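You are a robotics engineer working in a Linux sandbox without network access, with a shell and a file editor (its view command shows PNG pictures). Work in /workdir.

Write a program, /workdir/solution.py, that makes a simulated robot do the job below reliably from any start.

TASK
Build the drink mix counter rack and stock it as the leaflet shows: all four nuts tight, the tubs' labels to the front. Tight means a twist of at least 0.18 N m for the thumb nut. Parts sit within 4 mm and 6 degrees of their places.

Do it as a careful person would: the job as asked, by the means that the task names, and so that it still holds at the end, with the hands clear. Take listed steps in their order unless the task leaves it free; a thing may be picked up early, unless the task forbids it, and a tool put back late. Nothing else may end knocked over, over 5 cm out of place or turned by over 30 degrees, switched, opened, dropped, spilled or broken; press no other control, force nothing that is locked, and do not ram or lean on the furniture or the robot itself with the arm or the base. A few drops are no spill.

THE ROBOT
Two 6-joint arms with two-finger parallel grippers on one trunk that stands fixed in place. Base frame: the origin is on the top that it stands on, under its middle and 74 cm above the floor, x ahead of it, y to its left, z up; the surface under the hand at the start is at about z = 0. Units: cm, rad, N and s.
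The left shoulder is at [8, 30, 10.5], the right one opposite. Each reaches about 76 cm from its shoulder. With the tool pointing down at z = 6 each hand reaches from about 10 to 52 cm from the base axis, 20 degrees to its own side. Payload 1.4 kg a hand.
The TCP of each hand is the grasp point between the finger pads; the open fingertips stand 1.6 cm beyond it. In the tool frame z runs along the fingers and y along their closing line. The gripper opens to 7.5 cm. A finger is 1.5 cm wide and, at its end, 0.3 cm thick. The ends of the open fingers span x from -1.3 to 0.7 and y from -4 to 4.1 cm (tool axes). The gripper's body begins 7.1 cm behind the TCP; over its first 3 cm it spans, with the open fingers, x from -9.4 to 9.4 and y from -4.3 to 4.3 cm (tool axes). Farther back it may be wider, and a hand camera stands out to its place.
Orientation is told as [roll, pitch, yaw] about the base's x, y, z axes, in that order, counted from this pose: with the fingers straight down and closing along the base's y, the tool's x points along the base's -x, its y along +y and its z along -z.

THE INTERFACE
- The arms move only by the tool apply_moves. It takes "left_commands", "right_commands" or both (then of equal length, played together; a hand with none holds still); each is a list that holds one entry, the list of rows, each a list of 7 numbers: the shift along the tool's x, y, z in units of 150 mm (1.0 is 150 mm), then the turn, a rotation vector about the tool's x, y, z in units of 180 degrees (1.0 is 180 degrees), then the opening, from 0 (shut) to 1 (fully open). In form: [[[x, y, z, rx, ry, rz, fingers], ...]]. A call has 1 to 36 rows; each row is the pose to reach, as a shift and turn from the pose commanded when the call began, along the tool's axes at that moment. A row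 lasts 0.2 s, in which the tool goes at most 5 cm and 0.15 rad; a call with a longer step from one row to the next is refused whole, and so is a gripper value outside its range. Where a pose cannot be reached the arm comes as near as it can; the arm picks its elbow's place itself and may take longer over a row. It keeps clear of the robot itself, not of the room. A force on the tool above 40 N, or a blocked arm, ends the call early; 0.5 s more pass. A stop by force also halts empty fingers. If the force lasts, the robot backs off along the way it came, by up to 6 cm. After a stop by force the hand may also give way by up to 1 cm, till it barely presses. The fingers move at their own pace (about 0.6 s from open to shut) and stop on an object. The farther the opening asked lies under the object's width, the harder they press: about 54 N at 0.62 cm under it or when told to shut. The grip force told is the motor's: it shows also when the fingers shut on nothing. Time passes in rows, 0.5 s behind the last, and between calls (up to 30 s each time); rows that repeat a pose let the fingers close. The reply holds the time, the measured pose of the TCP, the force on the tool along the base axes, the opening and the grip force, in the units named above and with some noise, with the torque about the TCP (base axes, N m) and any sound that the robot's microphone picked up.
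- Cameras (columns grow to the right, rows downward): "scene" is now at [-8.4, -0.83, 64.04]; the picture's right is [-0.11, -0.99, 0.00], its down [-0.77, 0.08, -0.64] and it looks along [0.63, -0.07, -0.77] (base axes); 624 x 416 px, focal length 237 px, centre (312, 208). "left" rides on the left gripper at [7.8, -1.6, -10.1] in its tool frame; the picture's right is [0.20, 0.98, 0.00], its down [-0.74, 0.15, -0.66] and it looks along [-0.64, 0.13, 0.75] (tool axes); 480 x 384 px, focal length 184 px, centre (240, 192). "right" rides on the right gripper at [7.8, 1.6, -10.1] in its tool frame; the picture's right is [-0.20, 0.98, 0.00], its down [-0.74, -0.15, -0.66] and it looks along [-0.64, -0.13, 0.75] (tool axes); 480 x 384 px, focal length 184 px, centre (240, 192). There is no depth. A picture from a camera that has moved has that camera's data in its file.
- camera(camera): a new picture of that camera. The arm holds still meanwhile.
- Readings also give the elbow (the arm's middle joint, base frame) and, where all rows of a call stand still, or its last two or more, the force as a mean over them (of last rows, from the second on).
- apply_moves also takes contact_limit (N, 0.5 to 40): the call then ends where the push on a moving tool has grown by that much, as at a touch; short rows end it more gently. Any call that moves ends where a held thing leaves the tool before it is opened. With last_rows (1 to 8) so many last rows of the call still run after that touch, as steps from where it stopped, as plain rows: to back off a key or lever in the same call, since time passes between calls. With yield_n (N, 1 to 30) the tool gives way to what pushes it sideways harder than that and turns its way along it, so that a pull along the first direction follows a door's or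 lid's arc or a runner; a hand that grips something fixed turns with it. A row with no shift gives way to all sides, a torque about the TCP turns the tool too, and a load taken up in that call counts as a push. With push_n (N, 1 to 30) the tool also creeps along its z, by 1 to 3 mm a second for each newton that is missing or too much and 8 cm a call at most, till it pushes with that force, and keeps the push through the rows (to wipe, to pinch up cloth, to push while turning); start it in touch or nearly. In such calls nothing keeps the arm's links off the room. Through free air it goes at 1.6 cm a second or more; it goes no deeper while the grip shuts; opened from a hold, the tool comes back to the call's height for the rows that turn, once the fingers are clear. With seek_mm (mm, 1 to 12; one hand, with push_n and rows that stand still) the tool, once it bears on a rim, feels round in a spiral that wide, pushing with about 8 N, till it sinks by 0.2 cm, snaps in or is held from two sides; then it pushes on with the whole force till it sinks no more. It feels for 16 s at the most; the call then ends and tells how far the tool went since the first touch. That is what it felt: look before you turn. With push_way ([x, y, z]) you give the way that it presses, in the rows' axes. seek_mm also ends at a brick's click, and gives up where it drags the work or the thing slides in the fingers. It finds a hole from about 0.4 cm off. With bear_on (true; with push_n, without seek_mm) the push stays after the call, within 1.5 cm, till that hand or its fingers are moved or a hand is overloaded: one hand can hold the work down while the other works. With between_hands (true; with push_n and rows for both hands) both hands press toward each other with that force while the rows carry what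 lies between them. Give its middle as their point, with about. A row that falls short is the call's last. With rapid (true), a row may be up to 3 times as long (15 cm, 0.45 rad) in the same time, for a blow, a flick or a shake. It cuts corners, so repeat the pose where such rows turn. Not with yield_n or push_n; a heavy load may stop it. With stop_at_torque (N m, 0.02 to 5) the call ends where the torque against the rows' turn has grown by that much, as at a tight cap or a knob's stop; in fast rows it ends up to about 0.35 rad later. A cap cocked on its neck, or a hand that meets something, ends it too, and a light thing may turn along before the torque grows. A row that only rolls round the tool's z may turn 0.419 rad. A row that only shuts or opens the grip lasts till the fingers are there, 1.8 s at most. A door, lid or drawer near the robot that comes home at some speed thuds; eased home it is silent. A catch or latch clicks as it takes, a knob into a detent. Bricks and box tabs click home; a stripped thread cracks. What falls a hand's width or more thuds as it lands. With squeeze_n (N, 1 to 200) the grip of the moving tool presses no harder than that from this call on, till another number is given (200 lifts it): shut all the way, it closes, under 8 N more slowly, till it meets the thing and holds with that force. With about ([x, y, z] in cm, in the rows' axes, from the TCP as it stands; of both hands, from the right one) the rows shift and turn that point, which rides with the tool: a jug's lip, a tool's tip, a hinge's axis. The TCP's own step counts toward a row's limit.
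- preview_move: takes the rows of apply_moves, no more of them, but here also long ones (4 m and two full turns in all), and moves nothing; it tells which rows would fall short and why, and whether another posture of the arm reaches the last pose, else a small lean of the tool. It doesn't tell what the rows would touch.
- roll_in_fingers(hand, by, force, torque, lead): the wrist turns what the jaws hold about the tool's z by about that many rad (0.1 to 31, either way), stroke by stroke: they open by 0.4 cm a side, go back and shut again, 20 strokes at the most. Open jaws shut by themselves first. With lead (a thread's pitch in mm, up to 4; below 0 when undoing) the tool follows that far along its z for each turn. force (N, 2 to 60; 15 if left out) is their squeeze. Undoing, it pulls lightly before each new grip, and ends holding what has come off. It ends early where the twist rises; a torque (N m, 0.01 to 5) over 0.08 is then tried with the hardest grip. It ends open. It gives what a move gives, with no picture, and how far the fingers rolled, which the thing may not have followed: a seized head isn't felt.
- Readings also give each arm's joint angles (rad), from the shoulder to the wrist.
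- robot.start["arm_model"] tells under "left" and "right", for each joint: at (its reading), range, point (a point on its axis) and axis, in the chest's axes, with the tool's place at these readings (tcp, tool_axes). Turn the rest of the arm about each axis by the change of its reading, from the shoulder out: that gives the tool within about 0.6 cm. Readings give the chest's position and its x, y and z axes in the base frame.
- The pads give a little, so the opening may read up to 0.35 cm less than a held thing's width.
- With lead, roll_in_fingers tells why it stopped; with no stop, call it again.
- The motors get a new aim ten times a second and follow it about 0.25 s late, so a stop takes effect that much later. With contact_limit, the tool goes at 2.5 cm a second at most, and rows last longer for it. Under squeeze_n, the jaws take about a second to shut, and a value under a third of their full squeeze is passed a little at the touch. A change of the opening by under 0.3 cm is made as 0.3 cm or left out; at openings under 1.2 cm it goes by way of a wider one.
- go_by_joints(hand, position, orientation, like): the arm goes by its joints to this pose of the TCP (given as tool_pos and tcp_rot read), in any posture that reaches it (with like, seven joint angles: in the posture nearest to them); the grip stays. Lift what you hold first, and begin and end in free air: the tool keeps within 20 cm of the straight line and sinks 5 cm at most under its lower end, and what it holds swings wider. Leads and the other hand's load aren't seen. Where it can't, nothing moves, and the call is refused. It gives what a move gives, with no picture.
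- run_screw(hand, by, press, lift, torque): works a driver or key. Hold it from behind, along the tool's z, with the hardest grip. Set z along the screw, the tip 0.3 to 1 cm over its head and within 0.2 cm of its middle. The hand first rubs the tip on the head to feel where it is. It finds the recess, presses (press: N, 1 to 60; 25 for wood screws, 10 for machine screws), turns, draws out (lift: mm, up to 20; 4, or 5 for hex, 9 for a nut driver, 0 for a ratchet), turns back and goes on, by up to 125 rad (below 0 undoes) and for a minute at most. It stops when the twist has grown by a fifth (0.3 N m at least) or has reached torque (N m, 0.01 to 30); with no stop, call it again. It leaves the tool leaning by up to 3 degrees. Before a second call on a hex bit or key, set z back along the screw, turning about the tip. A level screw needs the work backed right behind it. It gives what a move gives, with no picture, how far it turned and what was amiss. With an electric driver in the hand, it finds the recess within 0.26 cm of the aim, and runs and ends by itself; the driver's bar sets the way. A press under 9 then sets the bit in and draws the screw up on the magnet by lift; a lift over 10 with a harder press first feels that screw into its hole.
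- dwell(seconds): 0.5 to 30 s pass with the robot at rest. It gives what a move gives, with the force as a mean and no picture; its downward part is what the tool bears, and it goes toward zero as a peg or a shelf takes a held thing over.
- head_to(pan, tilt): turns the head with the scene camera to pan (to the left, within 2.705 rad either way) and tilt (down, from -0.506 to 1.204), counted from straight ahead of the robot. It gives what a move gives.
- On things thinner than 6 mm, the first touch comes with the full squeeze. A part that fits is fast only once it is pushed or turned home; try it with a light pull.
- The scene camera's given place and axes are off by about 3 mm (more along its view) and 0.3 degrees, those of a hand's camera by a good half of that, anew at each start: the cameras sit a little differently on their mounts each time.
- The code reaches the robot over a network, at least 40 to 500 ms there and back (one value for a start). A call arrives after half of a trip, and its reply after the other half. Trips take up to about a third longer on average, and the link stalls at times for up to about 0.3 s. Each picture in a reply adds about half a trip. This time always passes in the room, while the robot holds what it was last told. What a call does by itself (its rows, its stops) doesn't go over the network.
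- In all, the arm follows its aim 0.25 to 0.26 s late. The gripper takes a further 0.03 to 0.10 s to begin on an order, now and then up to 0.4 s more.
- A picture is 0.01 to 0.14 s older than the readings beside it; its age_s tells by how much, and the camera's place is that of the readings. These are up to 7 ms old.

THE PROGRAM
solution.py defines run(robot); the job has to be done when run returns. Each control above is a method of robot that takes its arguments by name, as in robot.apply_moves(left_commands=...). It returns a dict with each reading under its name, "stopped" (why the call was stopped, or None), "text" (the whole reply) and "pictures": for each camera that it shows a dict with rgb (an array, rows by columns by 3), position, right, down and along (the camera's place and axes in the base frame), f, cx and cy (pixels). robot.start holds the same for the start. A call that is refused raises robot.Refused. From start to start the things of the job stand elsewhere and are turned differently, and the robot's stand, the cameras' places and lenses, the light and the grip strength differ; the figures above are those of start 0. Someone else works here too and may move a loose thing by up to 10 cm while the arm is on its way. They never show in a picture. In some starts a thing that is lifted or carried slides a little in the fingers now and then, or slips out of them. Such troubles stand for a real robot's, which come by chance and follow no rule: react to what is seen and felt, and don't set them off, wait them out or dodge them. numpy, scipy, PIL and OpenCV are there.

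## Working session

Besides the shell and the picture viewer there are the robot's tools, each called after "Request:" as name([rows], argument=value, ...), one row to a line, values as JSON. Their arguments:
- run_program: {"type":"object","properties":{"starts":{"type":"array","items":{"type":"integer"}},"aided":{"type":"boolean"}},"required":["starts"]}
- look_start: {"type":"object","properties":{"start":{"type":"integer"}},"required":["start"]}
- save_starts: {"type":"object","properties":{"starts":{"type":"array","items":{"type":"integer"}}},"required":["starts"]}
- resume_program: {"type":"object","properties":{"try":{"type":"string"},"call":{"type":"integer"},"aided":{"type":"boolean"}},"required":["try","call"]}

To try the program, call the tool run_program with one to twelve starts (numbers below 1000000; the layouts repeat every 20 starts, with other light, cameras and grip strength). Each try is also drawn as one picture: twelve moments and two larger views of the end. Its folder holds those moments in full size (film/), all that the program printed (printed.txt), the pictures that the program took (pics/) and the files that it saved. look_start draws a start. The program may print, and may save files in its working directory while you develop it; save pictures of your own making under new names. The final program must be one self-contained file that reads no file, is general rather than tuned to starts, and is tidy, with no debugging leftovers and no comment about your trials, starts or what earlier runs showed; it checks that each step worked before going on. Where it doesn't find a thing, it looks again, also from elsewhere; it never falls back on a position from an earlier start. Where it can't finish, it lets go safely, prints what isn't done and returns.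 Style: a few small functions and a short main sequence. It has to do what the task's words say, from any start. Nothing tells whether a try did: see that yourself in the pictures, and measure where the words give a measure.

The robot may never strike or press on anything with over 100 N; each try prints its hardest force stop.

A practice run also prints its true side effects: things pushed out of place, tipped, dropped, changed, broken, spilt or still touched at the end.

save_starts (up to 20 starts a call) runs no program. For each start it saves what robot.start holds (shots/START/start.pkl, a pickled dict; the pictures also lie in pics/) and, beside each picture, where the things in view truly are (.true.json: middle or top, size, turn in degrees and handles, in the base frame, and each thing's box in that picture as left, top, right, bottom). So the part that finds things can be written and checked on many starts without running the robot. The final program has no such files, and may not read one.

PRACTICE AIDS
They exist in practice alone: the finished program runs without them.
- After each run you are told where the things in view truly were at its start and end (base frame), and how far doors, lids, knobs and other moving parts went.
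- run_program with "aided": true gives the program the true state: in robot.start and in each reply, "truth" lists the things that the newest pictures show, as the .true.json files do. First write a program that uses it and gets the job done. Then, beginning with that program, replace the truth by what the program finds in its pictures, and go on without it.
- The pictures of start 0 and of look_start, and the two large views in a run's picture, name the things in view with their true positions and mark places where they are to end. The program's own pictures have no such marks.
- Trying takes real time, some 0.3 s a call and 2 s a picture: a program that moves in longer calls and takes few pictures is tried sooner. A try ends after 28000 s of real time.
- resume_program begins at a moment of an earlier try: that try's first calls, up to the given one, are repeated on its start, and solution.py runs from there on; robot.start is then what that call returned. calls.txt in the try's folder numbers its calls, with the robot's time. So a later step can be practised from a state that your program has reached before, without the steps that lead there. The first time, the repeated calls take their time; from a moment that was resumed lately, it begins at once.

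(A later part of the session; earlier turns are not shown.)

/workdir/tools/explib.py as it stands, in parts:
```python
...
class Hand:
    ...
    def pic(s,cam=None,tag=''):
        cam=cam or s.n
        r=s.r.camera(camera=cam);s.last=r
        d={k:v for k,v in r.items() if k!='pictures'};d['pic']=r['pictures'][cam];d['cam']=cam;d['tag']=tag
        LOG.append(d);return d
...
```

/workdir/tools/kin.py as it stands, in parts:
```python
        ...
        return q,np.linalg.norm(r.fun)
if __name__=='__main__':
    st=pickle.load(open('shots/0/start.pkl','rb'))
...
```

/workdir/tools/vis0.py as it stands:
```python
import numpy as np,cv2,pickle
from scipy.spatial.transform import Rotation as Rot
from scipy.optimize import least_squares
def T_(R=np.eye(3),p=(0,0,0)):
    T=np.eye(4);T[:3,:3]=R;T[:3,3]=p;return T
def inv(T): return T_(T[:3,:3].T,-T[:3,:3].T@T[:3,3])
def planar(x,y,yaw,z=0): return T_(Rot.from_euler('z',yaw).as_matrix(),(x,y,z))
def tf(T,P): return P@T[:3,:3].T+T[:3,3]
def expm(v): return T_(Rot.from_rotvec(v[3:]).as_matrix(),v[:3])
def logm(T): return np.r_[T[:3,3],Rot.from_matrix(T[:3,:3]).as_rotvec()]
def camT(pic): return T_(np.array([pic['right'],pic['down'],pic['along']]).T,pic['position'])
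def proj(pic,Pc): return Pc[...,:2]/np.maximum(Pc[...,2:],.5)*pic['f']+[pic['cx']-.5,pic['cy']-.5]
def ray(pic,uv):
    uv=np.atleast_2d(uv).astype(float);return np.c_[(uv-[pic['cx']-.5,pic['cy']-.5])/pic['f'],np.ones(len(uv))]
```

View /workdir/view/a.png

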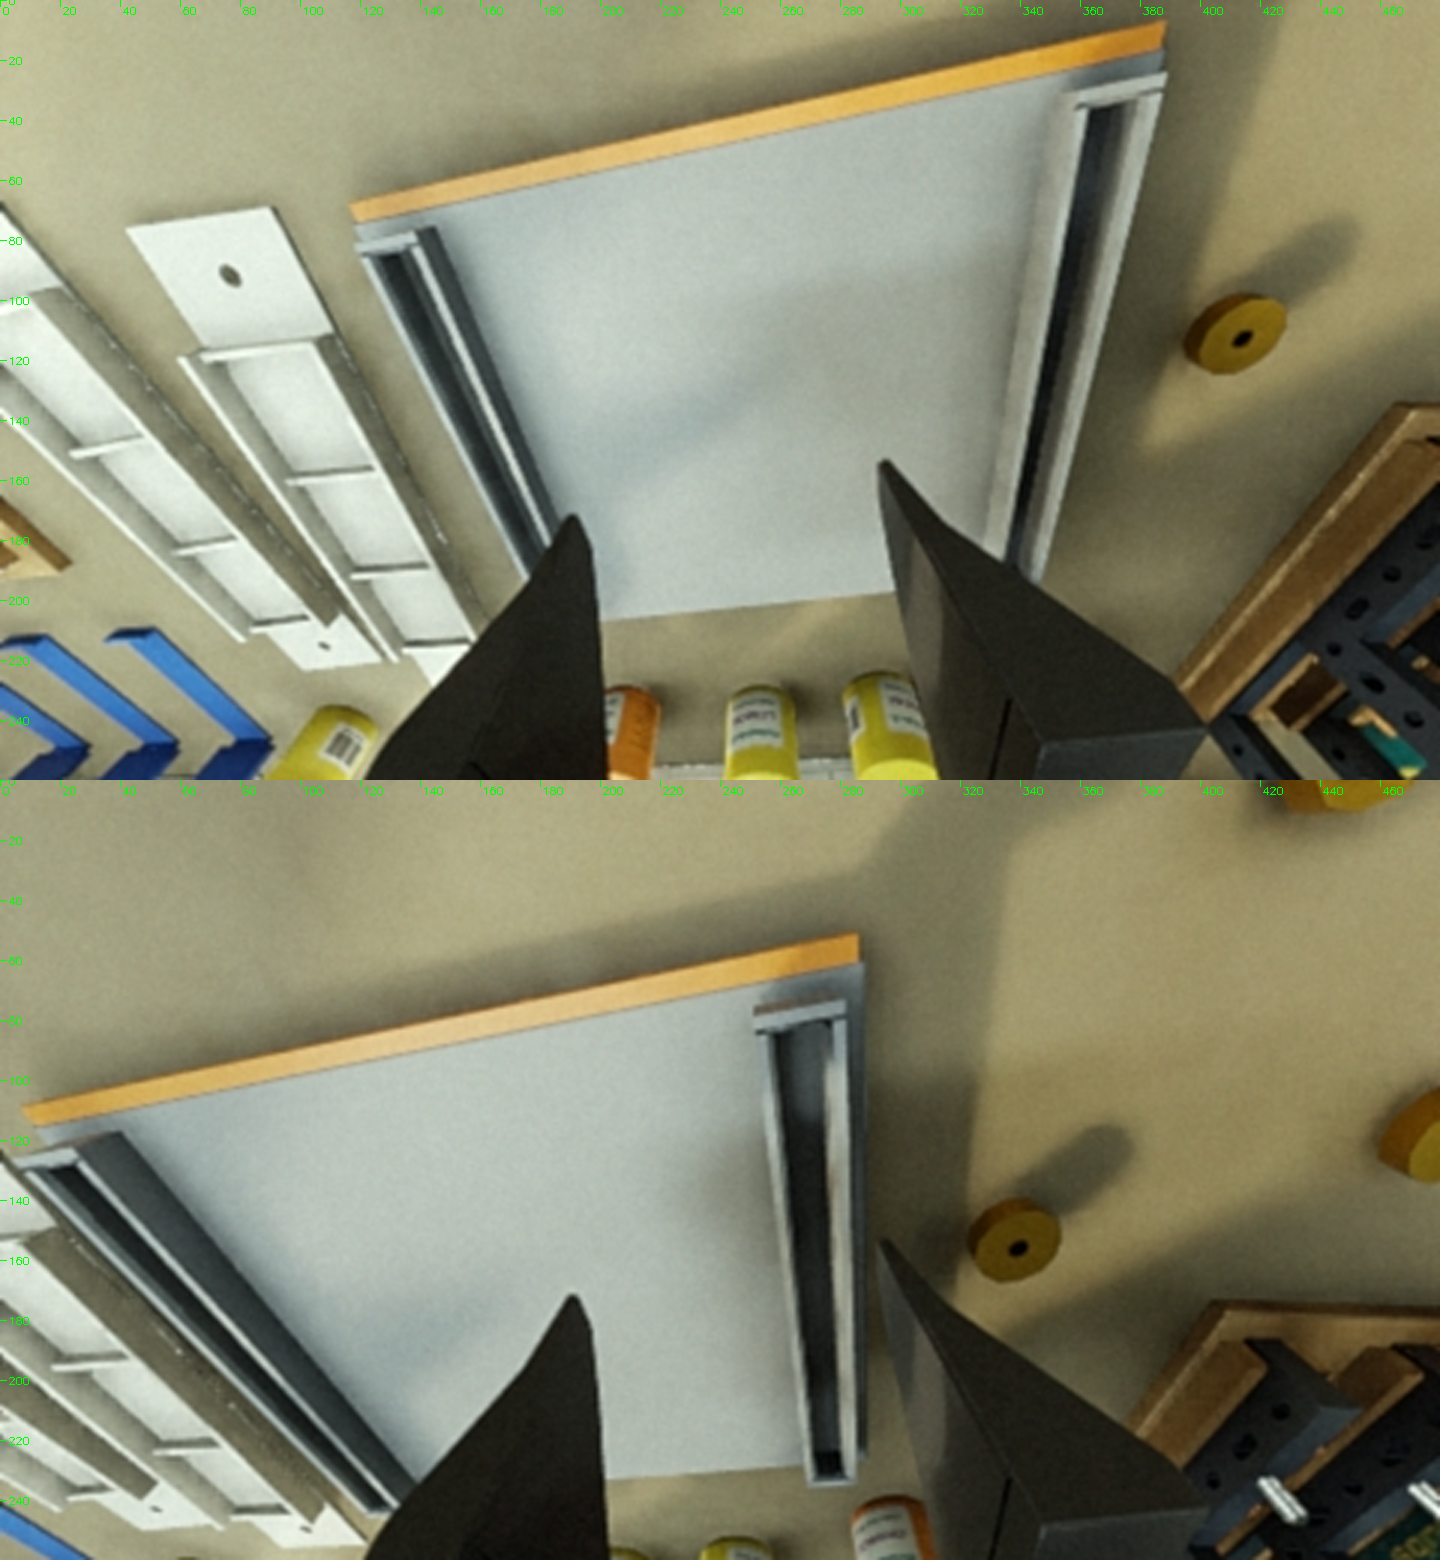

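```bash
cd /workdir; cat > tools/vis1.py <<'E'
from vis0 import *
class Shape:
    def __init__(s,boxes=(),rounds=(),rings=(),step=1.0,keep=None):
        b=np.array(boxes,float).reshape(-1,3,2);s.lo,s.hi=b.min(2),b.max(2)
        s.rounds=np.array(rounds,float).reshape(-1,5) # x y r z0 z1
        s.rings=np.array(rings,float).reshape(-1,4) # x y r z
        if keep is None:
            keep=[]
            for m in range(len(s.lo)):
                for a in range(3):
                    n=max(1,int(round((s.hi[m,a]-s.lo[m,a])/step)))
                    for i in (0,1):
                        for j in (0,1):
                            keep+=[(m,a,i,j,(k+.5)/n,.5/n) for k in range(n)]
            keep=np.array(keep).reshape(-1,6)
            P,D=s._edges(keep);E=np.eye(3);a=keep[:,1].astype(int);u,v=E[(a+1)%3]*.02,E[(a+2)%3]*.02
            ok=np.ones(len(P),bool)
            for t in (-.7,.7):
                cnt=sum(s.inside(P+t*D+i*u+j*v).astype(int) for i in (-1,1) for j in (-1,1))
                ok&=cnt%2==1
            keep=keep[ok]
        s.keep=keep;s.P,s.D=s._edges(keep)
        rings=[*s.rings,*[(x,y,r,z) for x,y,r,z0,z1 in s.rounds if r>.5 for z in (z0,z1)]]
        for x,y,r,z in rings:
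            n=24 if r>1 else 10;a=np.arange(n)*2*np.pi/n
            s.P=np.r_[s.P,np.c_[x+r*np.cos(a),y+r*np.sin(a),np.full(n,z)]]
            s.D=np.r_[s.D,np.c_[-np.sin(a),np.cos(a),0*a]*r*np.pi/n]
    def _edges(s,k):
        m,a,i,j=k[:,:4].T.astype(int);r=np.arange(len(k));fr=np.zeros((len(k),3));D=fr.copy()
        fr[r,a]=k[:,4];fr[r,(a+1)%3]=i;fr[r,(a+2)%3]=j;D[r,a]=k[:,5]
        return s.lo[m]+fr*(s.hi-s.lo)[m],D*(s.hi-s.lo)[m]
    def inside(s,P): return ((P[:,None]>s.lo)&(P[:,None]<s.hi)).all(2).any(1)
    def edges(s,eye):
        P,D=[s.P],[s.D]
        for x,y,r,z0,z1 in s.rounds:
            d=eye[:2]-(x,y);a=np.arctan2(d[1],d[0]);b=np.arccos(min(1,r/np.hypot(*d)))
            for t in (a+b,a-b):
                for k in (1/6,.5,5/6):
                    P.append([[x+r*np.cos(t),y+r*np.sin(t),z0+k*(z1-z0)]]);D.append([[0,0,(z1-z0)/6]])
        return np.concatenate(P),np.concatenate(D)
    def hides(s,eye,P,m=.015):
        d=P-eye;d=np.where(abs(d)<1e-9,1e-9,d)
        a,b=(s.lo+m-eye)/d[:,None],(s.hi-m-eye)/d[:,None]
        t0,t1=np.minimum(a,b).max(2),np.maximum(a,b).min(2)
        h=((t0<t1)&(t0<1)&(t1>0)).any(1)
        for x,y,r,z0,z1 in s.rounds:
            e=eye[:2]-(x,y);A=(d[:,:2]**2).sum(1);B=d[:,:2]@e;q=B*B-A*(e@e-(r-2*m)**2);w=np.sqrt(np.maximum(q,0))
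            za,zb=(z0+m-eye[2])/d[:,2],(z1-m-eye[2])/d[:,2]
            t0,t1=np.maximum((-B-w)/A,np.minimum(za,zb)),np.minimum((-B+w)/A,np.maximum(za,zb))
            h|=(q>0)&(t0<t1)&(t0<1)&(t1>0)
        return h
MASK=np.array([(191,165),(205,180),(208,262),(290,278),(300,268),(285,150),(298,147),(325,172),(400,218),(410,242),(378,285),(380,325),(330,384),(195,384),(140,330),(100,290),(120,245)])
class View:
    def __init__(s,pic,cam):
        s.pic=pic;s.T=camT(pic);s.rgb=pic['rgb'];s.h,s.w=s.rgb.shape[:2]
        im=cv2.GaussianBlur(s.rgb.astype(np.float32),(0,0),.6)
        k=1/(cv2.GaussianBlur(im.mean(2),(0,0),4)+50)[...,None]*150/8
        s.gx,s.gy=cv2.Sobel(im,-1,1,0)*k,cv2.Sobel(im,-1,0,1)*k
        s.free=np.ones((s.h,s.w),np.uint8)
        if cam!='scene':
            M=MASK.copy()
            if cam=='left': M[:,0]=479-M[:,0]
            cv2.fillPoly(s.free,[M],0)
        s.free[:3]=s.free[-3:]=0;s.free[:,:3]=s.free[:,-3:]=0
        s._dt=None
    def dt(s):
        if s._dt is None:
            xx,xy,yy=[(a*b).mean(2) for a,b in ((s.gx,s.gx),(s.gx,s.gy),(s.gy,s.gy))]
            xx,xy,yy=[cv2.GaussianBlur(a,(0,0),.7) for a in (xx,xy,yy)]
            ang=.5*np.arctan2(2*xy,xx-yy);mag=np.sqrt(np.hypot(xx-yy,2*xy))
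            e=cv2.Canny((mag*np.cos(ang)*10).astype(np.int16),(mag*np.sin(ang)*10).astype(np.int16),30,60,L2gradient=True)>0
            e&=s.free>0
            s._dt=np.array([cv2.distanceTransform((~(e&(abs(np.sin(ang-b*np.pi/12))<.25))).astype(np.uint8),cv2.DIST_L2,3) for b in range(12)])
        return s._dt
    def at(s,img,uv):
        return img[np.clip(np.rint(uv[...,1]).astype(int),0,s.h-1),np.clip(np.rint(uv[...,0]).astype(int),0,s.w-1)]
    def find(s,uv,t,reach):
        n=np.c_[-t[:,1],t[:,0]]/np.linalg.norm(t,axis=1)[:,None]
        o=np.arange(-reach-.5,reach+.6,.5)
        q=(uv[:,None,None]+o[:,None,None]*n[:,None,None]+np.array([-.75,-.25,.25,.75])[:,None]*t[:,None,None]).astype(np.float32).reshape(len(uv),-1,2)
        g=cv2.remap(s.gx,q,None,cv2.INTER_CUBIC)*n[:,0,None,None]+cv2.remap(s.gy,q,None,cv2.INTER_CUBIC)*n[:,1,None,None]
        m=np.sqrt((g.reshape(len(uv),len(o),4,3).mean(2)**2).mean(2))
        a,b,c=m[:,:-2],m[:,1:-1],m[:,2:]
        sc=(b>a)*(b>=c)*(b>2.5)*b/(b+12)*np.exp(-(o[1:-1]/reach)**2*1.5)
        k=sc.argmax(1);r=np.arange(len(uv));a,b,c=a[r,k],b[r,k],c[r,k]
        off=o[k+1]+.25*(a-c)/np.minimum(a-2*b+c,-1e-6)
        w=np.where(sc[r,k]>0,b/(b+8),0)
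        return n,np.where(w>0,off,0),w
def visible(v,C,parts,k,others=()):
    "edgelets of parts[k] seen from camera pose C"
    sh,T=parts[k];P,D=sh.edges(tf(inv(T),C[:3,3]));W=tf(T,P)
    ok=np.ones(len(P),bool)
    for s2,T2 in list(parts)+list(others): ok&=~s2.hides(tf(inv(T2),C[:3,3]),tf(inv(T2),W))
    M=inv(C)@T;Pc=tf(M,P);t=proj(v.pic,tf(M,P+D))-proj(v.pic,Pc)
    ok&=(Pc[:,2]>3)&(np.linalg.norm(t,axis=1)>.4)
    return ok,P,D
def search(v,P,D,pose,sig,rng,n=2500,rounds=7):
    "pose(x): K x 4 x 4 model->camera"
    dt=v.dt();x=rng.normal(size=(n*3,len(sig)))*sig;cap=14.
    i=rng.permutation(len(P))[:160];P,D=P[i],D[i]
    for it in range(rounds):
        M=pose(x);Pc=P@M[:,:3,:3].transpose(0,2,1)+M[:,None,:3,3];uv=proj(v.pic,Pc)
        t=proj(v.pic,Pc+D@M[:,:3,:3].transpose(0,2,1))-uv
        b=np.rint(np.arctan2(t[...,0],-t[...,1])*12/np.pi).astype(int)%12
        U,V=np.clip(np.rint(uv[...,0]).astype(int),0,v.w-1),np.clip(np.rint(uv[...,1]).astype(int),0,v.h-1)
        c=np.where(v.free[V,U]>0,np.minimum(dt[b,V,U]/cap,1),.6).mean(1)+.002*((x/sig)**2).sum(1)
        o=np.argsort(c)[:n//40];best=x[o]
        x=np.r_[best,best[rng.integers(len(best),size=n)]+rng.normal(size=(n,len(sig)))*sig*.35*.68**it]
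        cap=max(3,cap*.75)
    return best[0],c[o[0]]
def expms(x):
    T=np.tile(np.eye(4),(len(x),1,1));T[:,:3,:3]=Rot.from_rotvec(x[:,3:]).as_matrix();T[:,:3,3]=x[:,:3];return T
def refine(v,C,parts,sig,reaches=(5,4,3,2,2,1.5)):
    C0=C
    for reach in reaches:
        W,Dw=[],[]
        for k,(sh,T) in enumerate(parts):
            ok,P,D=visible(v,C,parts,k);W.append(tf(T,P[ok]));Dw.append(D[ok]@T[:3,:3].T)
        W,Dw=np.concatenate(W),np.concatenate(Dw)
        Pc=tf(inv(C),W);uv=proj(v.pic,Pc);ok=v.at(v.free,uv)>0
        t=(proj(v.pic,tf(inv(C),W+Dw))-uv)[ok];Pc,uv=Pc[ok],uv[ok]
        if len(uv)<6: return C,0,0
        n,off,w=v.find(uv,t,reach)
        g=np.c_[n,-(n*Pc[:,:2]).sum(1)/Pc[:,2]]*v.pic['f']/Pc[:,2:]
        J=-np.c_[g,np.cross(Pc,g)];x=np.zeros(6);x0=logm(inv(C0)@C)
        for _ in range(4):
            r=off-J@x;ww=w/(1+(r/(.3*reach))**2)
            x=np.linalg.solve(J.T*ww@J+np.diag(1/sig**2),J.T*ww@off-x0/sig**2)
        C=C@expm(x)
    return C,((w>0)&(abs(r)<.8)).mean(),len(w)
def draw(v,C,parts,sc=3,g=.75):
    im=cv2.resize((255*(v.rgb[:,:,::-1]/255.)**g).astype(np.uint8),None,fx=sc,fy=sc,interpolation=cv2.INTER_CUBIC)
    for k,(sh,T) in enumerate(parts):
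        ok,P,D=visible(v,C,parts,k);M=inv(C)@T
        for a,b in zip(proj(v.pic,tf(M,(P-.5*D)[ok])),proj(v.pic,tf(M,(P+.5*D)[ok]))):
            if abs(a).max()<2000 and v.at(v.free,a): cv2.line(im,tuple(((a+.5)*sc*16-8).astype(int).tolist()),tuple(((b+.5)*sc*16-8).astype(int).tolist()),(255,0,255),1,cv2.LINE_AA,4)
    return im
E
cat > tools/models0.py <<'E'
from vis1 import *
PAR=dict(bt=.6,bf=-9.25,ox=12.4,oz=.6,cx=10.5,co=1.05,ci=.75,c0=-8.35,c1=8.85,ce=.35,cz=2.5,cez=2.6,
 st=.2,sl=8.3,sw=.3,sd=2.7,sd2=8.0,sdw=.1,sdh=1.0,hx=10.5,hr=.35,
 f_low=4.4,f_lb=2.6,f_up=10.4,f_ub=8.6,f_m0=-.8,f_m1=1.0,f_p=6.7,s_y0=-4.5,s_y1=3.0,s_h=1.8,s_r=.25,sl0=7.35,sl1=7.85,sl_z=16.4,
 h_z=1.2,h_x=9.5)
def mk(p,keep={}):
    g=type('o',(),p)
    b=[[(-12.5,12.5),(g.bf,9.75),(0,g.bt)],[(-g.ox,g.ox),(-9.75,g.bf),(0,g.oz)]]
    for c in (-g.cx,g.cx):
        b+=[[(c-g.co,c-g.ci),(g.c0,g.c1),(g.bt-.1,g.cz)],[(c+g.ci,c+g.co),(g.c0,g.c1),(g.bt-.1,g.cz)],
            [(c-g.co,c+g.co),(g.c0-g.ce,g.c0),(g.bt-.1,g.cez)],[(c-g.co,c+g.co),(g.c1,g.c1+g.ce),(g.bt-.1,g.cez)]]
    out={'base':Shape(b,keep=keep.get('base'))}
    b=[[(-12.5,12.5),(-2.8,2.8),(0,g.st)],[(-g.sl,g.sl),(-2.8,-2.8+g.sw),(0,1.8)],[(-g.sl,g.sl),(2.8-g.sw,2.8),(0,1.8)]]
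    b+=[[(x-g.sdw,x+g.sdw),(-2.7,2.7),(0,g.sdh)] for x in (-g.sd2,-g.sd,g.sd,g.sd2)]
    out['shelf']=Shape(b,rings=[(x,0,g.hr,g.st) for x in (-g.hx,g.hx)],keep=keep.get('shelf'))
    X=(-.6,.6)
    b=[[X,(-8.5,8.5),(0,g.f_lb)],[X,(-8.5,g.f_m1),(0,g.f_low)],[X,(g.f_m0,g.f_m1),(0,g.f_up)],[X,(g.f_m0,8.5),(g.f_ub,g.f_up)],[X,(g.f_p,8.5),(0,g.sl_z)],[X,(g.f_p,g.sl0),(0,19.4)],[X,(g.sl1,8.5),(0,19.4)]]
    out['frame']=Shape(b,rounds=[(0,g.s_y0,g.s_r,g.f_low,g.f_low+g.s_h),(0,g.s_y1,g.s_r,g.f_up,g.f_up+g.s_h)],keep=keep.get('frame'))
    out['header']=Shape([[(-12.5,12.5),(-.2,.2),(g.h_z,7.2)],[(-g.h_x,g.h_x),(-.2,.2),(0,7.2)]],keep=keep.get('header'))
    out['nut']=Shape(rounds=[(0,0,1.28,.6,1.5)],rings=[(0,0,.3,1.5)])
    out['tub']=Shape(rounds=[(0,0,2.15,0,6.2)])
    out['holder']=Shape([[(-7,7),(-9.5,9.5),(0,1.0)]],keep=keep.get('holder'))
    return out
r=np.radians
SC=[('base',planar(30.5,-19.2,r(-87))),('shelf',planar(33.6,-38,0)),('shelf',planar(31.1,-46.7,r(4))),('frame',planar(42.7,11.4,r(-98),1)),('frame',planar(42,6.2,r(-98),1)),('header',planar(43.4,16.5,r(-8),1)),('holder',planar(42.7,11.4,r(-98)))]
SC+=[('nut',planar(x,y,0)) for x,y in [(17.5,16),(26.5,8.9),(18,2.3),(28.7,-2.2)]]+[('tub',planar(x,y,0)) for x,y in [(45.5,-4.6),(49,-29),(50.5,-36.5),(48.9,-13.2),(49.7,-20.4),(49.5,-49.1)]]
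E
cat > tools/b1.py <<'E'
from models0 import *
import time
L=pickle.load(open('runs/004_start0/log.pkl','rb'));S=mk(PAR);parts=[(S[n],T) for n,T in SC]
rng=np.random.default_rng(0);out={};ims=[]
for i,d in enumerate(L):
    t0=time.time();v=View(d['pic'],d['cam']);C=v.T
    W,Dw=[],[]
    for k,(sh,T) in enumerate(parts):
        ok,P,D=visible(v,C,parts,k);W.append(tf(T,P[ok]));Dw.append(D[ok]@T[:3,:3].T)
    W,Dw=np.concatenate(W),np.concatenate(Dw);ok=v.at(v.free,proj(v.pic,tf(inv(C),W)))>0
    sig=np.r_[[.7]*3,[.06]*3] if d['cam']!='scene' else np.r_[[.3]*3,[.006]*3]
    x,c=search(v,W[ok],Dw[ok],lambda x:expms(x)@inv(C),sig,rng)
    C2,q,n=refine(v,C@inv(expm(x)),parts,sig);out[i]=C2
    E=C2@inv(C)
    print(i,d['cam'],round(c,2),round(q,2),n,(C2-C)[:3,3].round(2),np.degrees(logm(E)[3:]).round(1),round(time.time()-t0,1))
    ims.append(draw(v,C2,parts,2))
pickle.dump(out,open('view/cams4.pkl','wb'))
cv2.imwrite('view/a.png',np.vstack([np.hstack([ims[i][:560] for i in r]) for r in [(1,2),(7,9),(13,19)]]))
E
PYTHONPATH=tools python3 tools/b1.py
```

```text
Traceback (most recent call last):
  File "/workdir/tools/b1.py", line 1, in <module>
    from models0 import *
  File "/workdir/tools/models0.py", line 1, in <module>
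    from vis1 import *
  File "/workdir/tools/vis1.py", line 1, in <module>
    from vis0 import *
  File "/workdir/tools/vis0.py", line 1, in <module>
    import numpy as np,cv2,pickle
ModuleNotFoundError: No module named 'cv2'
```

View /workdir/view/a.png

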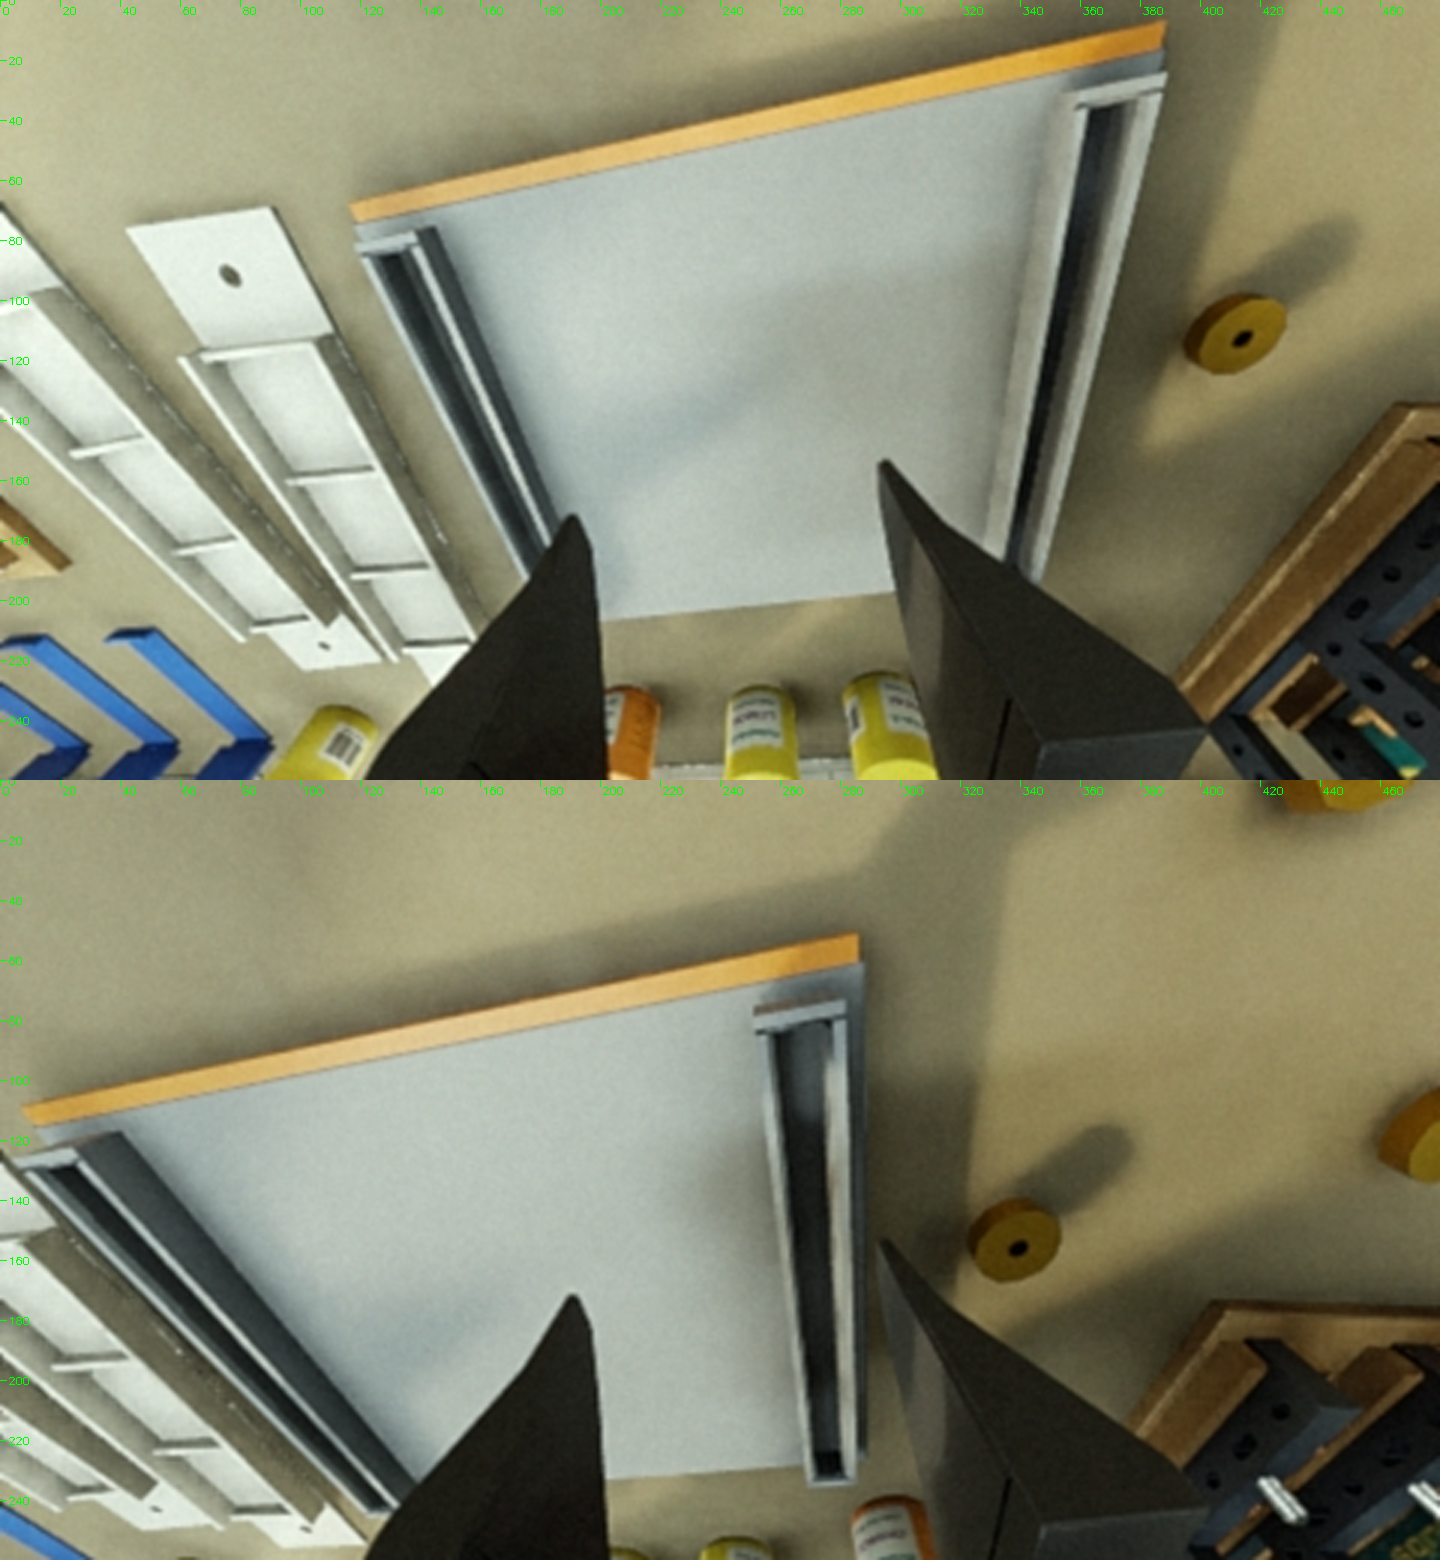

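```bash
cd /workdir; python3 tools/b1.py
```

```text
0 right 0.36 0.58 898 [ 0.58 -0.59  0.4 ] [-2.6  3.1  4.2] 0.6
1 right 0.35 0.59 858 [ 0.54 -1.26  0.27] [-1.3  2.1  4.9] 0.5
2 right 0.41 0.54 821 [ 0.54 -1.56  0.01] [-2.2  1.3  5. ] 0.5
3 right 0.42 0.54 442 [ 0.33 -1.36  0.17] [-1.5  1.6  5.1] 0.5
4 right 0.45 0.61 530 [ 0.26 -0.95  0.06] [-0.5  1.6  5.2] 0.6
5 right 0.42 0.63 356 [ 1.6  -1.12 -0.32] [-1.1  0.6  4.8] 0.5
6 right 0.44 0.64 420 [ 1.34 -1.04 -0.15] [-0.9  0.4  4.8] 0.5
7 right 0.44 0.57 491 [ 0.58 -0.91  0.  ] [1.9 1.9 5.3] 0.6
8 right 0.38 0.68 482 [ 0.28 -0.86  0.52] [1.4 2.4 4.7] 0.5
9 right 0.32 0.55 367 [-0.78  0.27  0.  ] [1.5 3.1 5.4] 0.5
10 right 0.4 0.61 375 [ 0.18 -0.87  0.43] [-1.6  3.5  4.3] 0.5
11 right 0.41 0.55 348 [ 0.29 -1.25  0.09] [-3.1  2.6  4.3] 0.6
12 right 0.36 0.73 741 [ 1.31 -0.83 -0.1 ] [-3.1 -0.6  4. ] 0.5
13 right 0.43 0.67 540 [ 1.25 -0.57 -0.18] [-2.7 -1.4  3.6] 0.5
14 right 0.39 0.66 594 [ 1.45 -0.6  -0.01] [-2.3 -0.4  4.1] 0.5
15 right 0.38 0.63 350 [ 1.31 -0.48 -0.07] [-3.6 -1.1  3.2] 0.6
16 right 0.38 0.71 963 [ 1.04 -1.15 -0.33] [-3.7 -0.4  4. ] 0.5
17 right 0.45 0.58 396 [ 1.66 -1.23  0.06] [-2.9  0.9  4.7] 0.5
18 left 0.38 0.72 1244 [-0.66  0.29  0.03] [-1.4  4.5  2.9] 0.5
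19 left 0.37 0.77 882 [-0.64  0.58  0.07] [-0.5  4.2  3.4] 0.5
20 left 0.35 0.7 1443 [-0.53  0.08  0.08] [-1.4  4.1  2.8] 0.5
21 left 0.28 0.75 726 [0.03 0.31 0.01] [-0.2  3.1  2.5] 0.5
22 left 0.25 0.8 480 [-0.2   0.11 -0.22] [-0.6  3.1  1.8] 0.6
23 left 0.32 0.74 820 [0.35 0.49 0.24] [0.5 3.2 2.9] 0.5
24 left 0.32 0.71 391 [0.38 0.03 0.53] [1.8 2.3 3.3] 0.5
25 scene 0.37 0.75 1716 [-0.06 -0.03  0.13] [-0.1 -0.1 -0.3] 0.6
```

View /workdir/view/a.png

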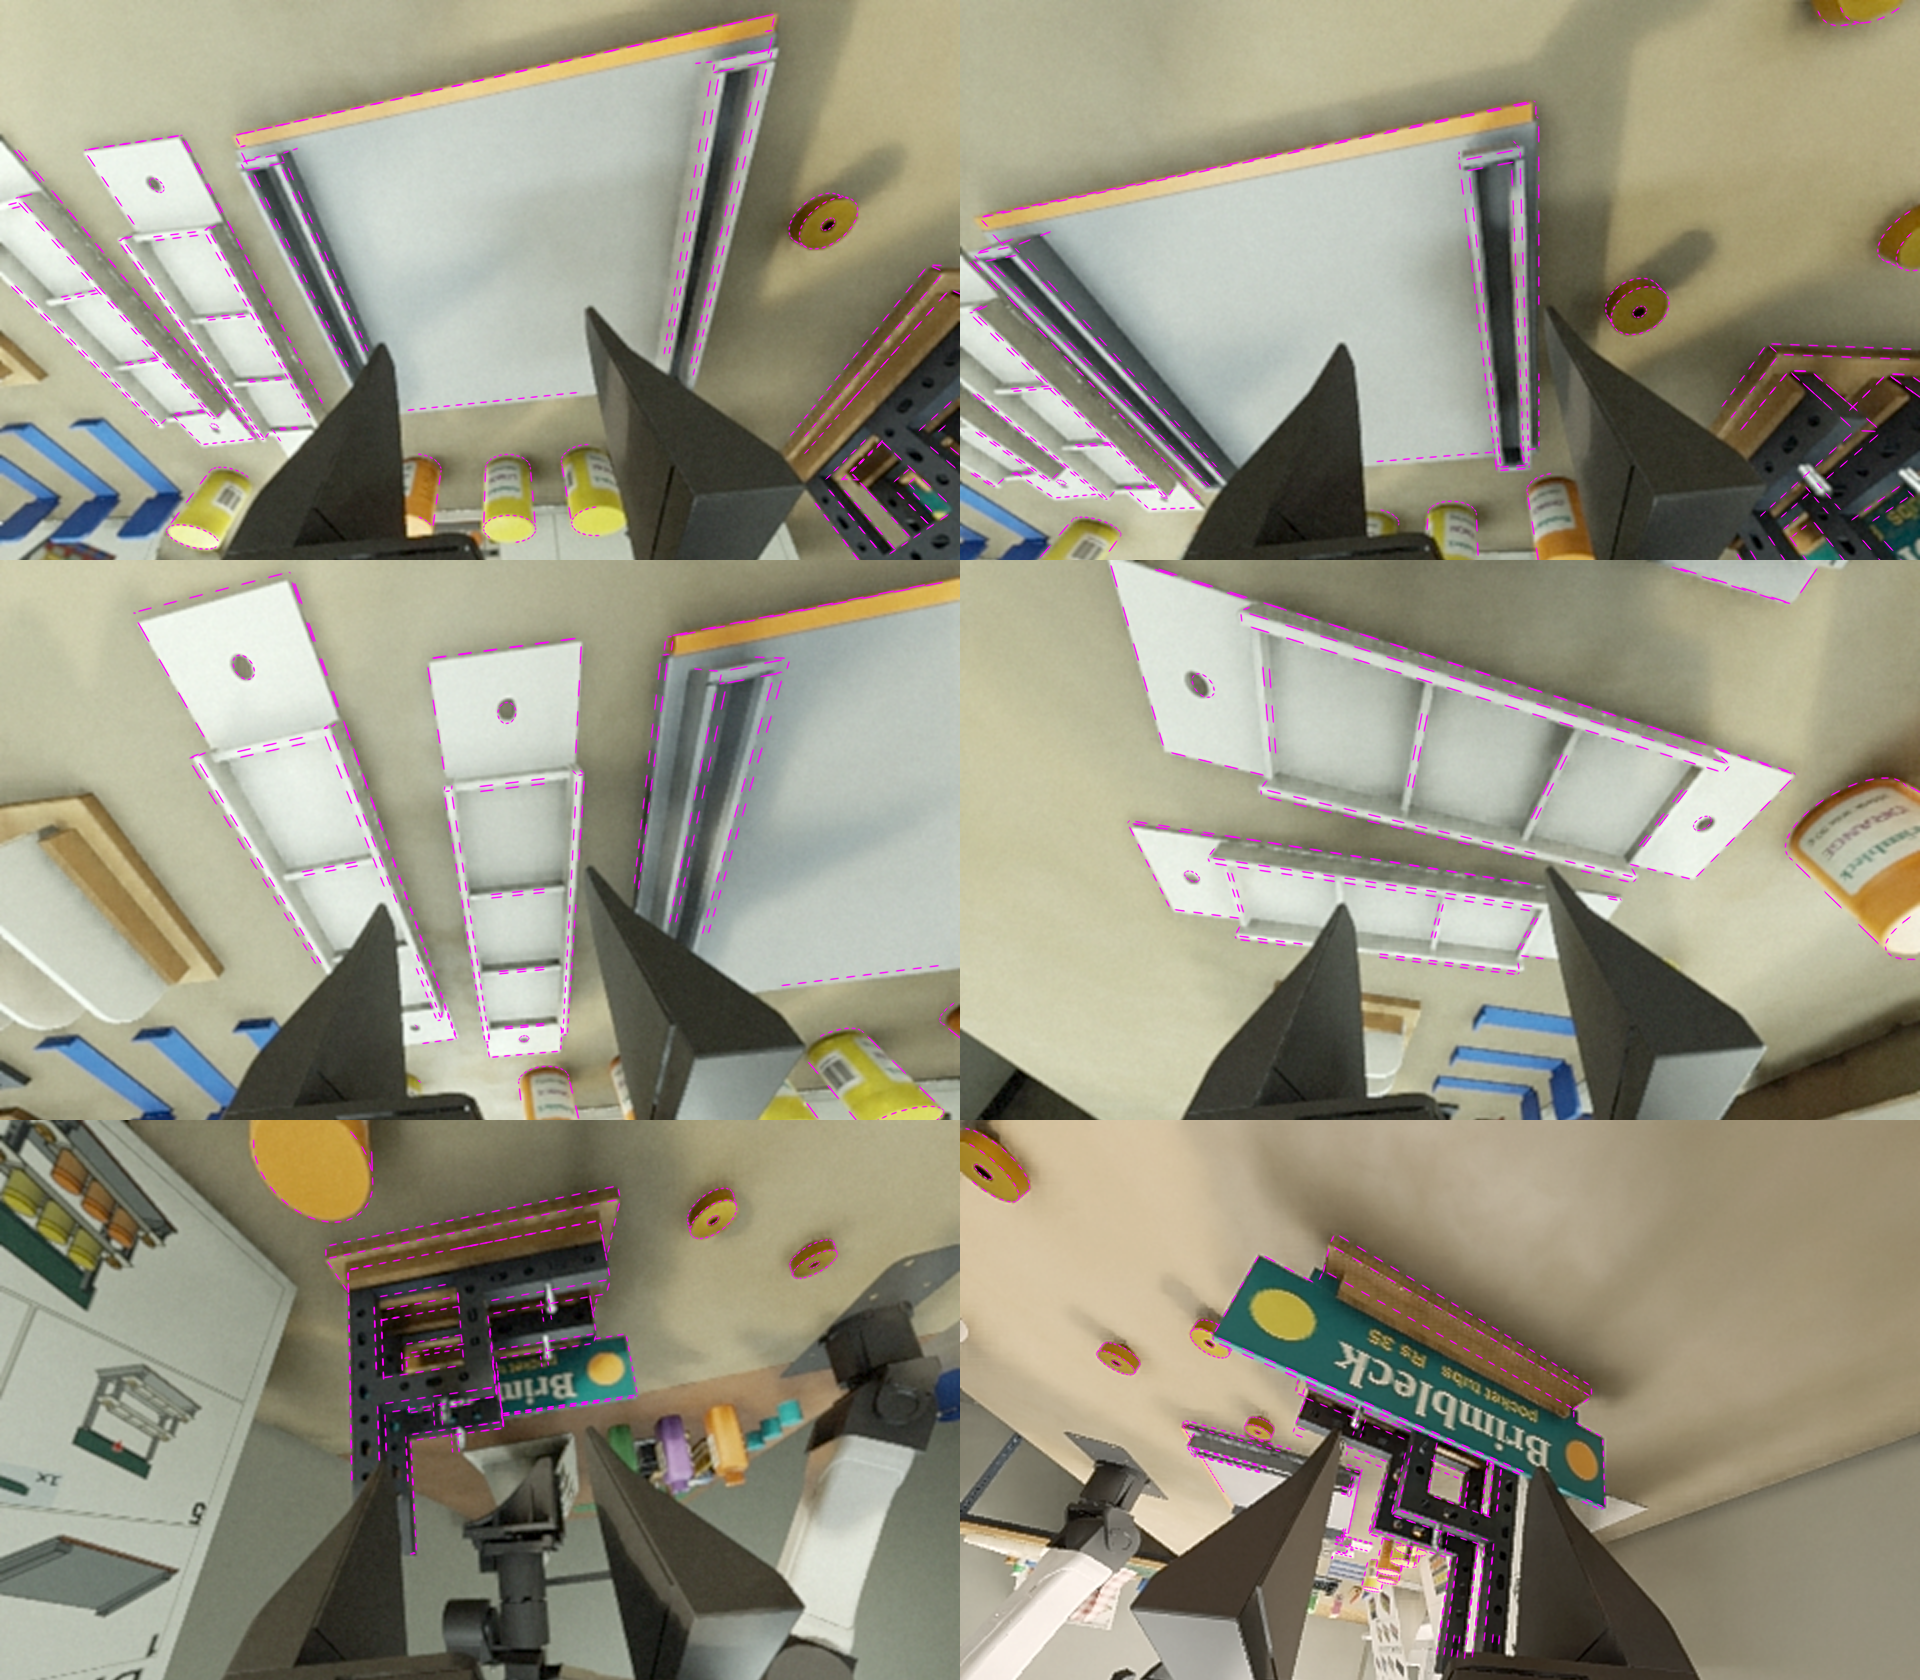

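```bash
cd /workdir; python3 - <<'E'
import re
s=open('tools/models0.py').read()
s=s.replace("h_z=1.2,h_x=9.5)","h_z=1.8,h_x=9.7,r_l=8.5,r_i=.7,r_o=1.3,r_z=2.6,rh_i=.3,rh_o=.9,n_r=1.28,n_z=.7,n_h=.3,n_r2=.6,t_r=2.15,t_b=2.05,t_z=5.0,hold_x=7,hold_y=9.5,sh=1.8)").replace("oz=.6","oz=.66")
s=s.replace("out['holder']=Shape([[(-7,7),(-9.5,9.5),(0,1.0)]],","out['holder']=Shape([[(-g.hold_x,g.hold_x),(-g.hold_y,g.hold_y),(0,1.0)]]+[[(c+s*i,c+s*o),(-g.r_l,g.r_l),(0,g.r_z)] for c,i,o in [(0,g.r_i,g.r_o),(5.2,g.r_i,g.r_o),(-5.2,g.rh_i,g.rh_o)] for s in (-1,1)],")
s=s.replace("rounds=[(0,0,1.28,.6,1.5)],rings=[(0,0,.3,1.5)]","rounds=[(0,0,g.n_r,g.n_z,1.5),(0,0,g.n_r2,0,g.n_z)],rings=[(0,0,g.n_h,1.5)]").replace("rounds=[(0,0,2.15,0,6.2)]","rounds=[(0,0,g.t_b,0,g.t_z),(0,0,g.t_r,g.t_z,6.2)]").replace("(0,1.8)]","(0,g.sh)]")
open('tools/models0.py','w').write(s)
E
cat > tools/b2.py <<'E'
from models0 import *
import sys,json
def bundle(views,cams,SC,PAR,reaches,fixed=(),free6=()):
    names=[k for k in PAR if k not in fixed];P0=dict(PAR);PAR=dict(PAR);poses=[T for n,T in SC];T0=list(poses)
    for reach in reaches:
        S=mk(PAR);keep={k:s.keep for k,s in S.items()};dS=[mk({**PAR,k:PAR[k]+.002},keep) for k in names]
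        parts=[(S[n],T) for (n,_),T in zip(SC,poses)];N=len(names)+6*len(SC)+6*len(views);Js=[];offs=[];ws=[]
        for i,v in enumerate(views):
            C=cams[i]
            for k,(sh,T) in enumerate(parts):
                ok,P,D=visible(v,C,parts,k);M=inv(C)@T;Pc=tf(M,P);uv=proj(v.pic,Pc);ok&=(v.at(v.free,uv)>0)&(Pc[:,2]<45)
                if ok.sum()<3: continue
                t=(proj(v.pic,tf(M,P+D))-uv)[ok];Pc=Pc[ok];n,off,w=v.find(uv[ok],t,reach)
                g=np.c_[n,-(n*Pc[:,:2]).sum(1)/Pc[:,2]]*v.pic['f']/Pc[:,2:];gm=g@M[:3,:3]
                J=np.zeros((len(w),N),np.float32);eye=tf(inv(T),C[:3,3])
                for j,d in enumerate(dS):
                    J[:,j]=((d[SC[k][0]].edges(eye)[0][ok]-P[ok])*gm).sum(1)/.002
                a=len(names)+6*k;J[:,a:a+6]=np.c_[gm,np.cross(P[ok],gm)]
                a=len(names)+6*len(SC)+6*i;J[:,a:a+6]=-np.c_[g,np.cross(Pc,g)]
                Js.append(J);offs.append(off);ws.append(w)
        J=np.concatenate(Js);off=np.concatenate(offs);w=np.concatenate(ws);del Js
        sg=np.r_[[.1]*len(names),np.concatenate([[.02,.02,.0005,1e-4,1e-4,.003] if k not in free6 else [.1,.1,.1,.02,.02,.02] for k in range(len(SC))]),[.5,.5,.5,.05,.05,.05]*len(views)]
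        x0=np.r_[[PAR[k]-P0[k] for k in names],np.concatenate([logm(inv(a)@b) for a,b in zip(T0,poses)]),np.zeros(6*len(views))]
        x=np.zeros(N)
        for _ in range(4):
            r=off-J@x;ww=(w/(1+(r/(.3*reach))**2)).astype(np.float32);H=(J.T*ww@J).astype(float)+np.diag(1/sg**2)
            x=np.linalg.solve(H,J.T*ww@off-x0/sg**2)
        for j,k in enumerate(names): PAR[k]+=x[j]
        for k in range(len(SC)): a=len(names)+6*k;poses[k]=poses[k]@expm(x[a:a+6])
        for i in range(len(views)): a=len(names)+6*len(SC)+6*i;cams[i]=cams[i]@expm(x[a:a+6])
        print(reach,len(w),((w>0)&(abs(r)<.5)).mean().round(3),np.median(abs(r[w>0])).round(3))
    sd=np.sqrt(np.diag(np.linalg.inv(H)))
    print(' '.join(f'{k}={PAR[k]:.2f}({sd[j]:.2f})' for j,k in enumerate(names)))
    return PAR,poses,cams
if __name__=='__main__':
    L=pickle.load(open('runs/004_start0/log.pkl','rb'))[:25];cams=pickle.load(open('view/cams4.pkl','rb'))
    views=[View(d['pic'],d['cam']) for d in L];cams=[cams[i] for i in range(25)]
    PAR,poses,cams=bundle(views,cams,SC,PAR,[4,4,3,3,3,2,2,2,2,1.5,1.5,1.5],free6=(3,4,5))
    for (n,_),T in zip(SC,poses): print(n,T[:3,3].round(2),np.degrees(Rot.from_matrix(T[:3,:3]).as_euler('xyz')).round(2))
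    pickle.dump((PAR,poses,cams),open('view/ba4.pkl','wb'))
    S=mk(PAR);parts=[(S[n],T) for (n,_),T in zip(SC,poses)]
    D=lambda i,x,y,w=120,h=120:draw(views[i],cams[i],parts,4,.6)[4*y:4*(y+h),4*x:4*(x+w)]
    a=[D(2,200,40),D(17,70,70),D(7,180,20),D(17,200,60),D(15,190,0),D(15,190,70),D(13,190,30),D(19,130,50)]
    cv2.imwrite('view/a.png',np.vstack([np.hstack(a[:4]),np.hstack(a[4:])]))
E
time python3 tools/b2.py
```

```text
4 16572 0.584 0.39
4 16743 0.629 0.349
3 16707 0.669 0.312
3 16378 0.686 0.296
3 16544 0.685 0.298
2 16278 0.699 0.276
2 16488 0.693 0.276
2 16498 0.696 0.275
2 16500 0.697 0.272
1.5 16233 0.695 0.257
1.5 16495 0.692 0.257
1.5 16505 0.696 0.255
bt=0.94(0.02) bf=-9.21(0.01) ox=12.35(0.05) oz=0.80(0.06) cx=10.71(0.01) co=1.07(0.01) ci=0.73(0.01) c0=-8.37(0.04) c1=8.85(0.04) ce=0.36(0.04) cz=2.61(0.01) cez=2.63(0.03) st=0.38(0.02) sl=8.45(0.02) sw=0.35(0.01) sd=2.74(0.01) sd2=7.97(0.02) sdw=0.14(0.01) sdh=1.12(0.03) hx=10.69(0.01) hr=0.34(0.01) f_low=4.46(0.03) f_lb=2.48(0.04) f_up=10.31(0.03) f_ub=8.54(0.03) f_m0=-0.68(0.02) f_m1=1.10(0.02) f_p=6.77(0.01) s_y0=-4.53(0.03) s_y1=2.87(0.03) s_h=1.80(0.10) s_r=0.04(0.01) sl0=7.36(0.05) sl1=7.88(0.04) sl_z=16.40(0.10) h_z=1.77(0.09) h_x=9.73(0.08) r_l=8.34(0.02) r_i=0.78(0.01) r_o=1.38(0.01) r_z=2.63(0.02) rh_i=0.37(0.02) rh_o=0.96(0.02) n_r=1.27(0.00) n_z=0.55(0.01) n_h=0.28(0.01) n_r2=0.67(0.03) t_r=2.13(0.01) t_b=1.93(0.01) t_z=4.48(0.01) hold_x=7.05(0.02) hold_y=9.44(0.02) sh=1.75(0.01)
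base [ 30.47 -19.2    0.  ] [  0.     0.   -87.16]
shelf [ 33.6  -37.99   0.  ] [-0.   -0.   -0.37]
shelf [ 31.13 -46.69  -0.  ] [-0.    0.    4.32]
frame [42.67 11.38  0.94] [ 3.00e-02 -2.00e-02 -9.77e+01]
frame [41.96  6.24  0.94] [ 4.000e-02 -6.000e-02 -9.804e+01]
header [43.41 16.53  1.03] [-0.03 -0.08 -7.89]
holder [42.7 11.4 -0. ] [  0.     0.   -97.91]
nut [17.49 15.99 -0.  ] [ 0. -0. -0.]
nut [26.47  8.93  0.  ] [-0. -0.  0.]
nut [18.01  2.31 -0.  ] [0. 0. 0.]
nut [28.73 -2.17  0.  ] [-0.  0. -0.]
tub [45.54 -4.63  0.  ] [0. 0. 0.]
tub [ 49.01 -29.     0.  ] [-0.  0. -0.]
tub [ 50.51 -36.5    0.  ] [-0.  0. -0.]
tub [ 48.87 -13.21  -0.  ] [ 0. -0. -0.]
tub [ 49.68 -20.44  -0.  ] [ 0. -0. -0.]
tub [ 49.5 -49.1   0. ] [-0. -0.  0.]
real	0m22.560s
user	0m25.070s
sys	0m0.686s
```

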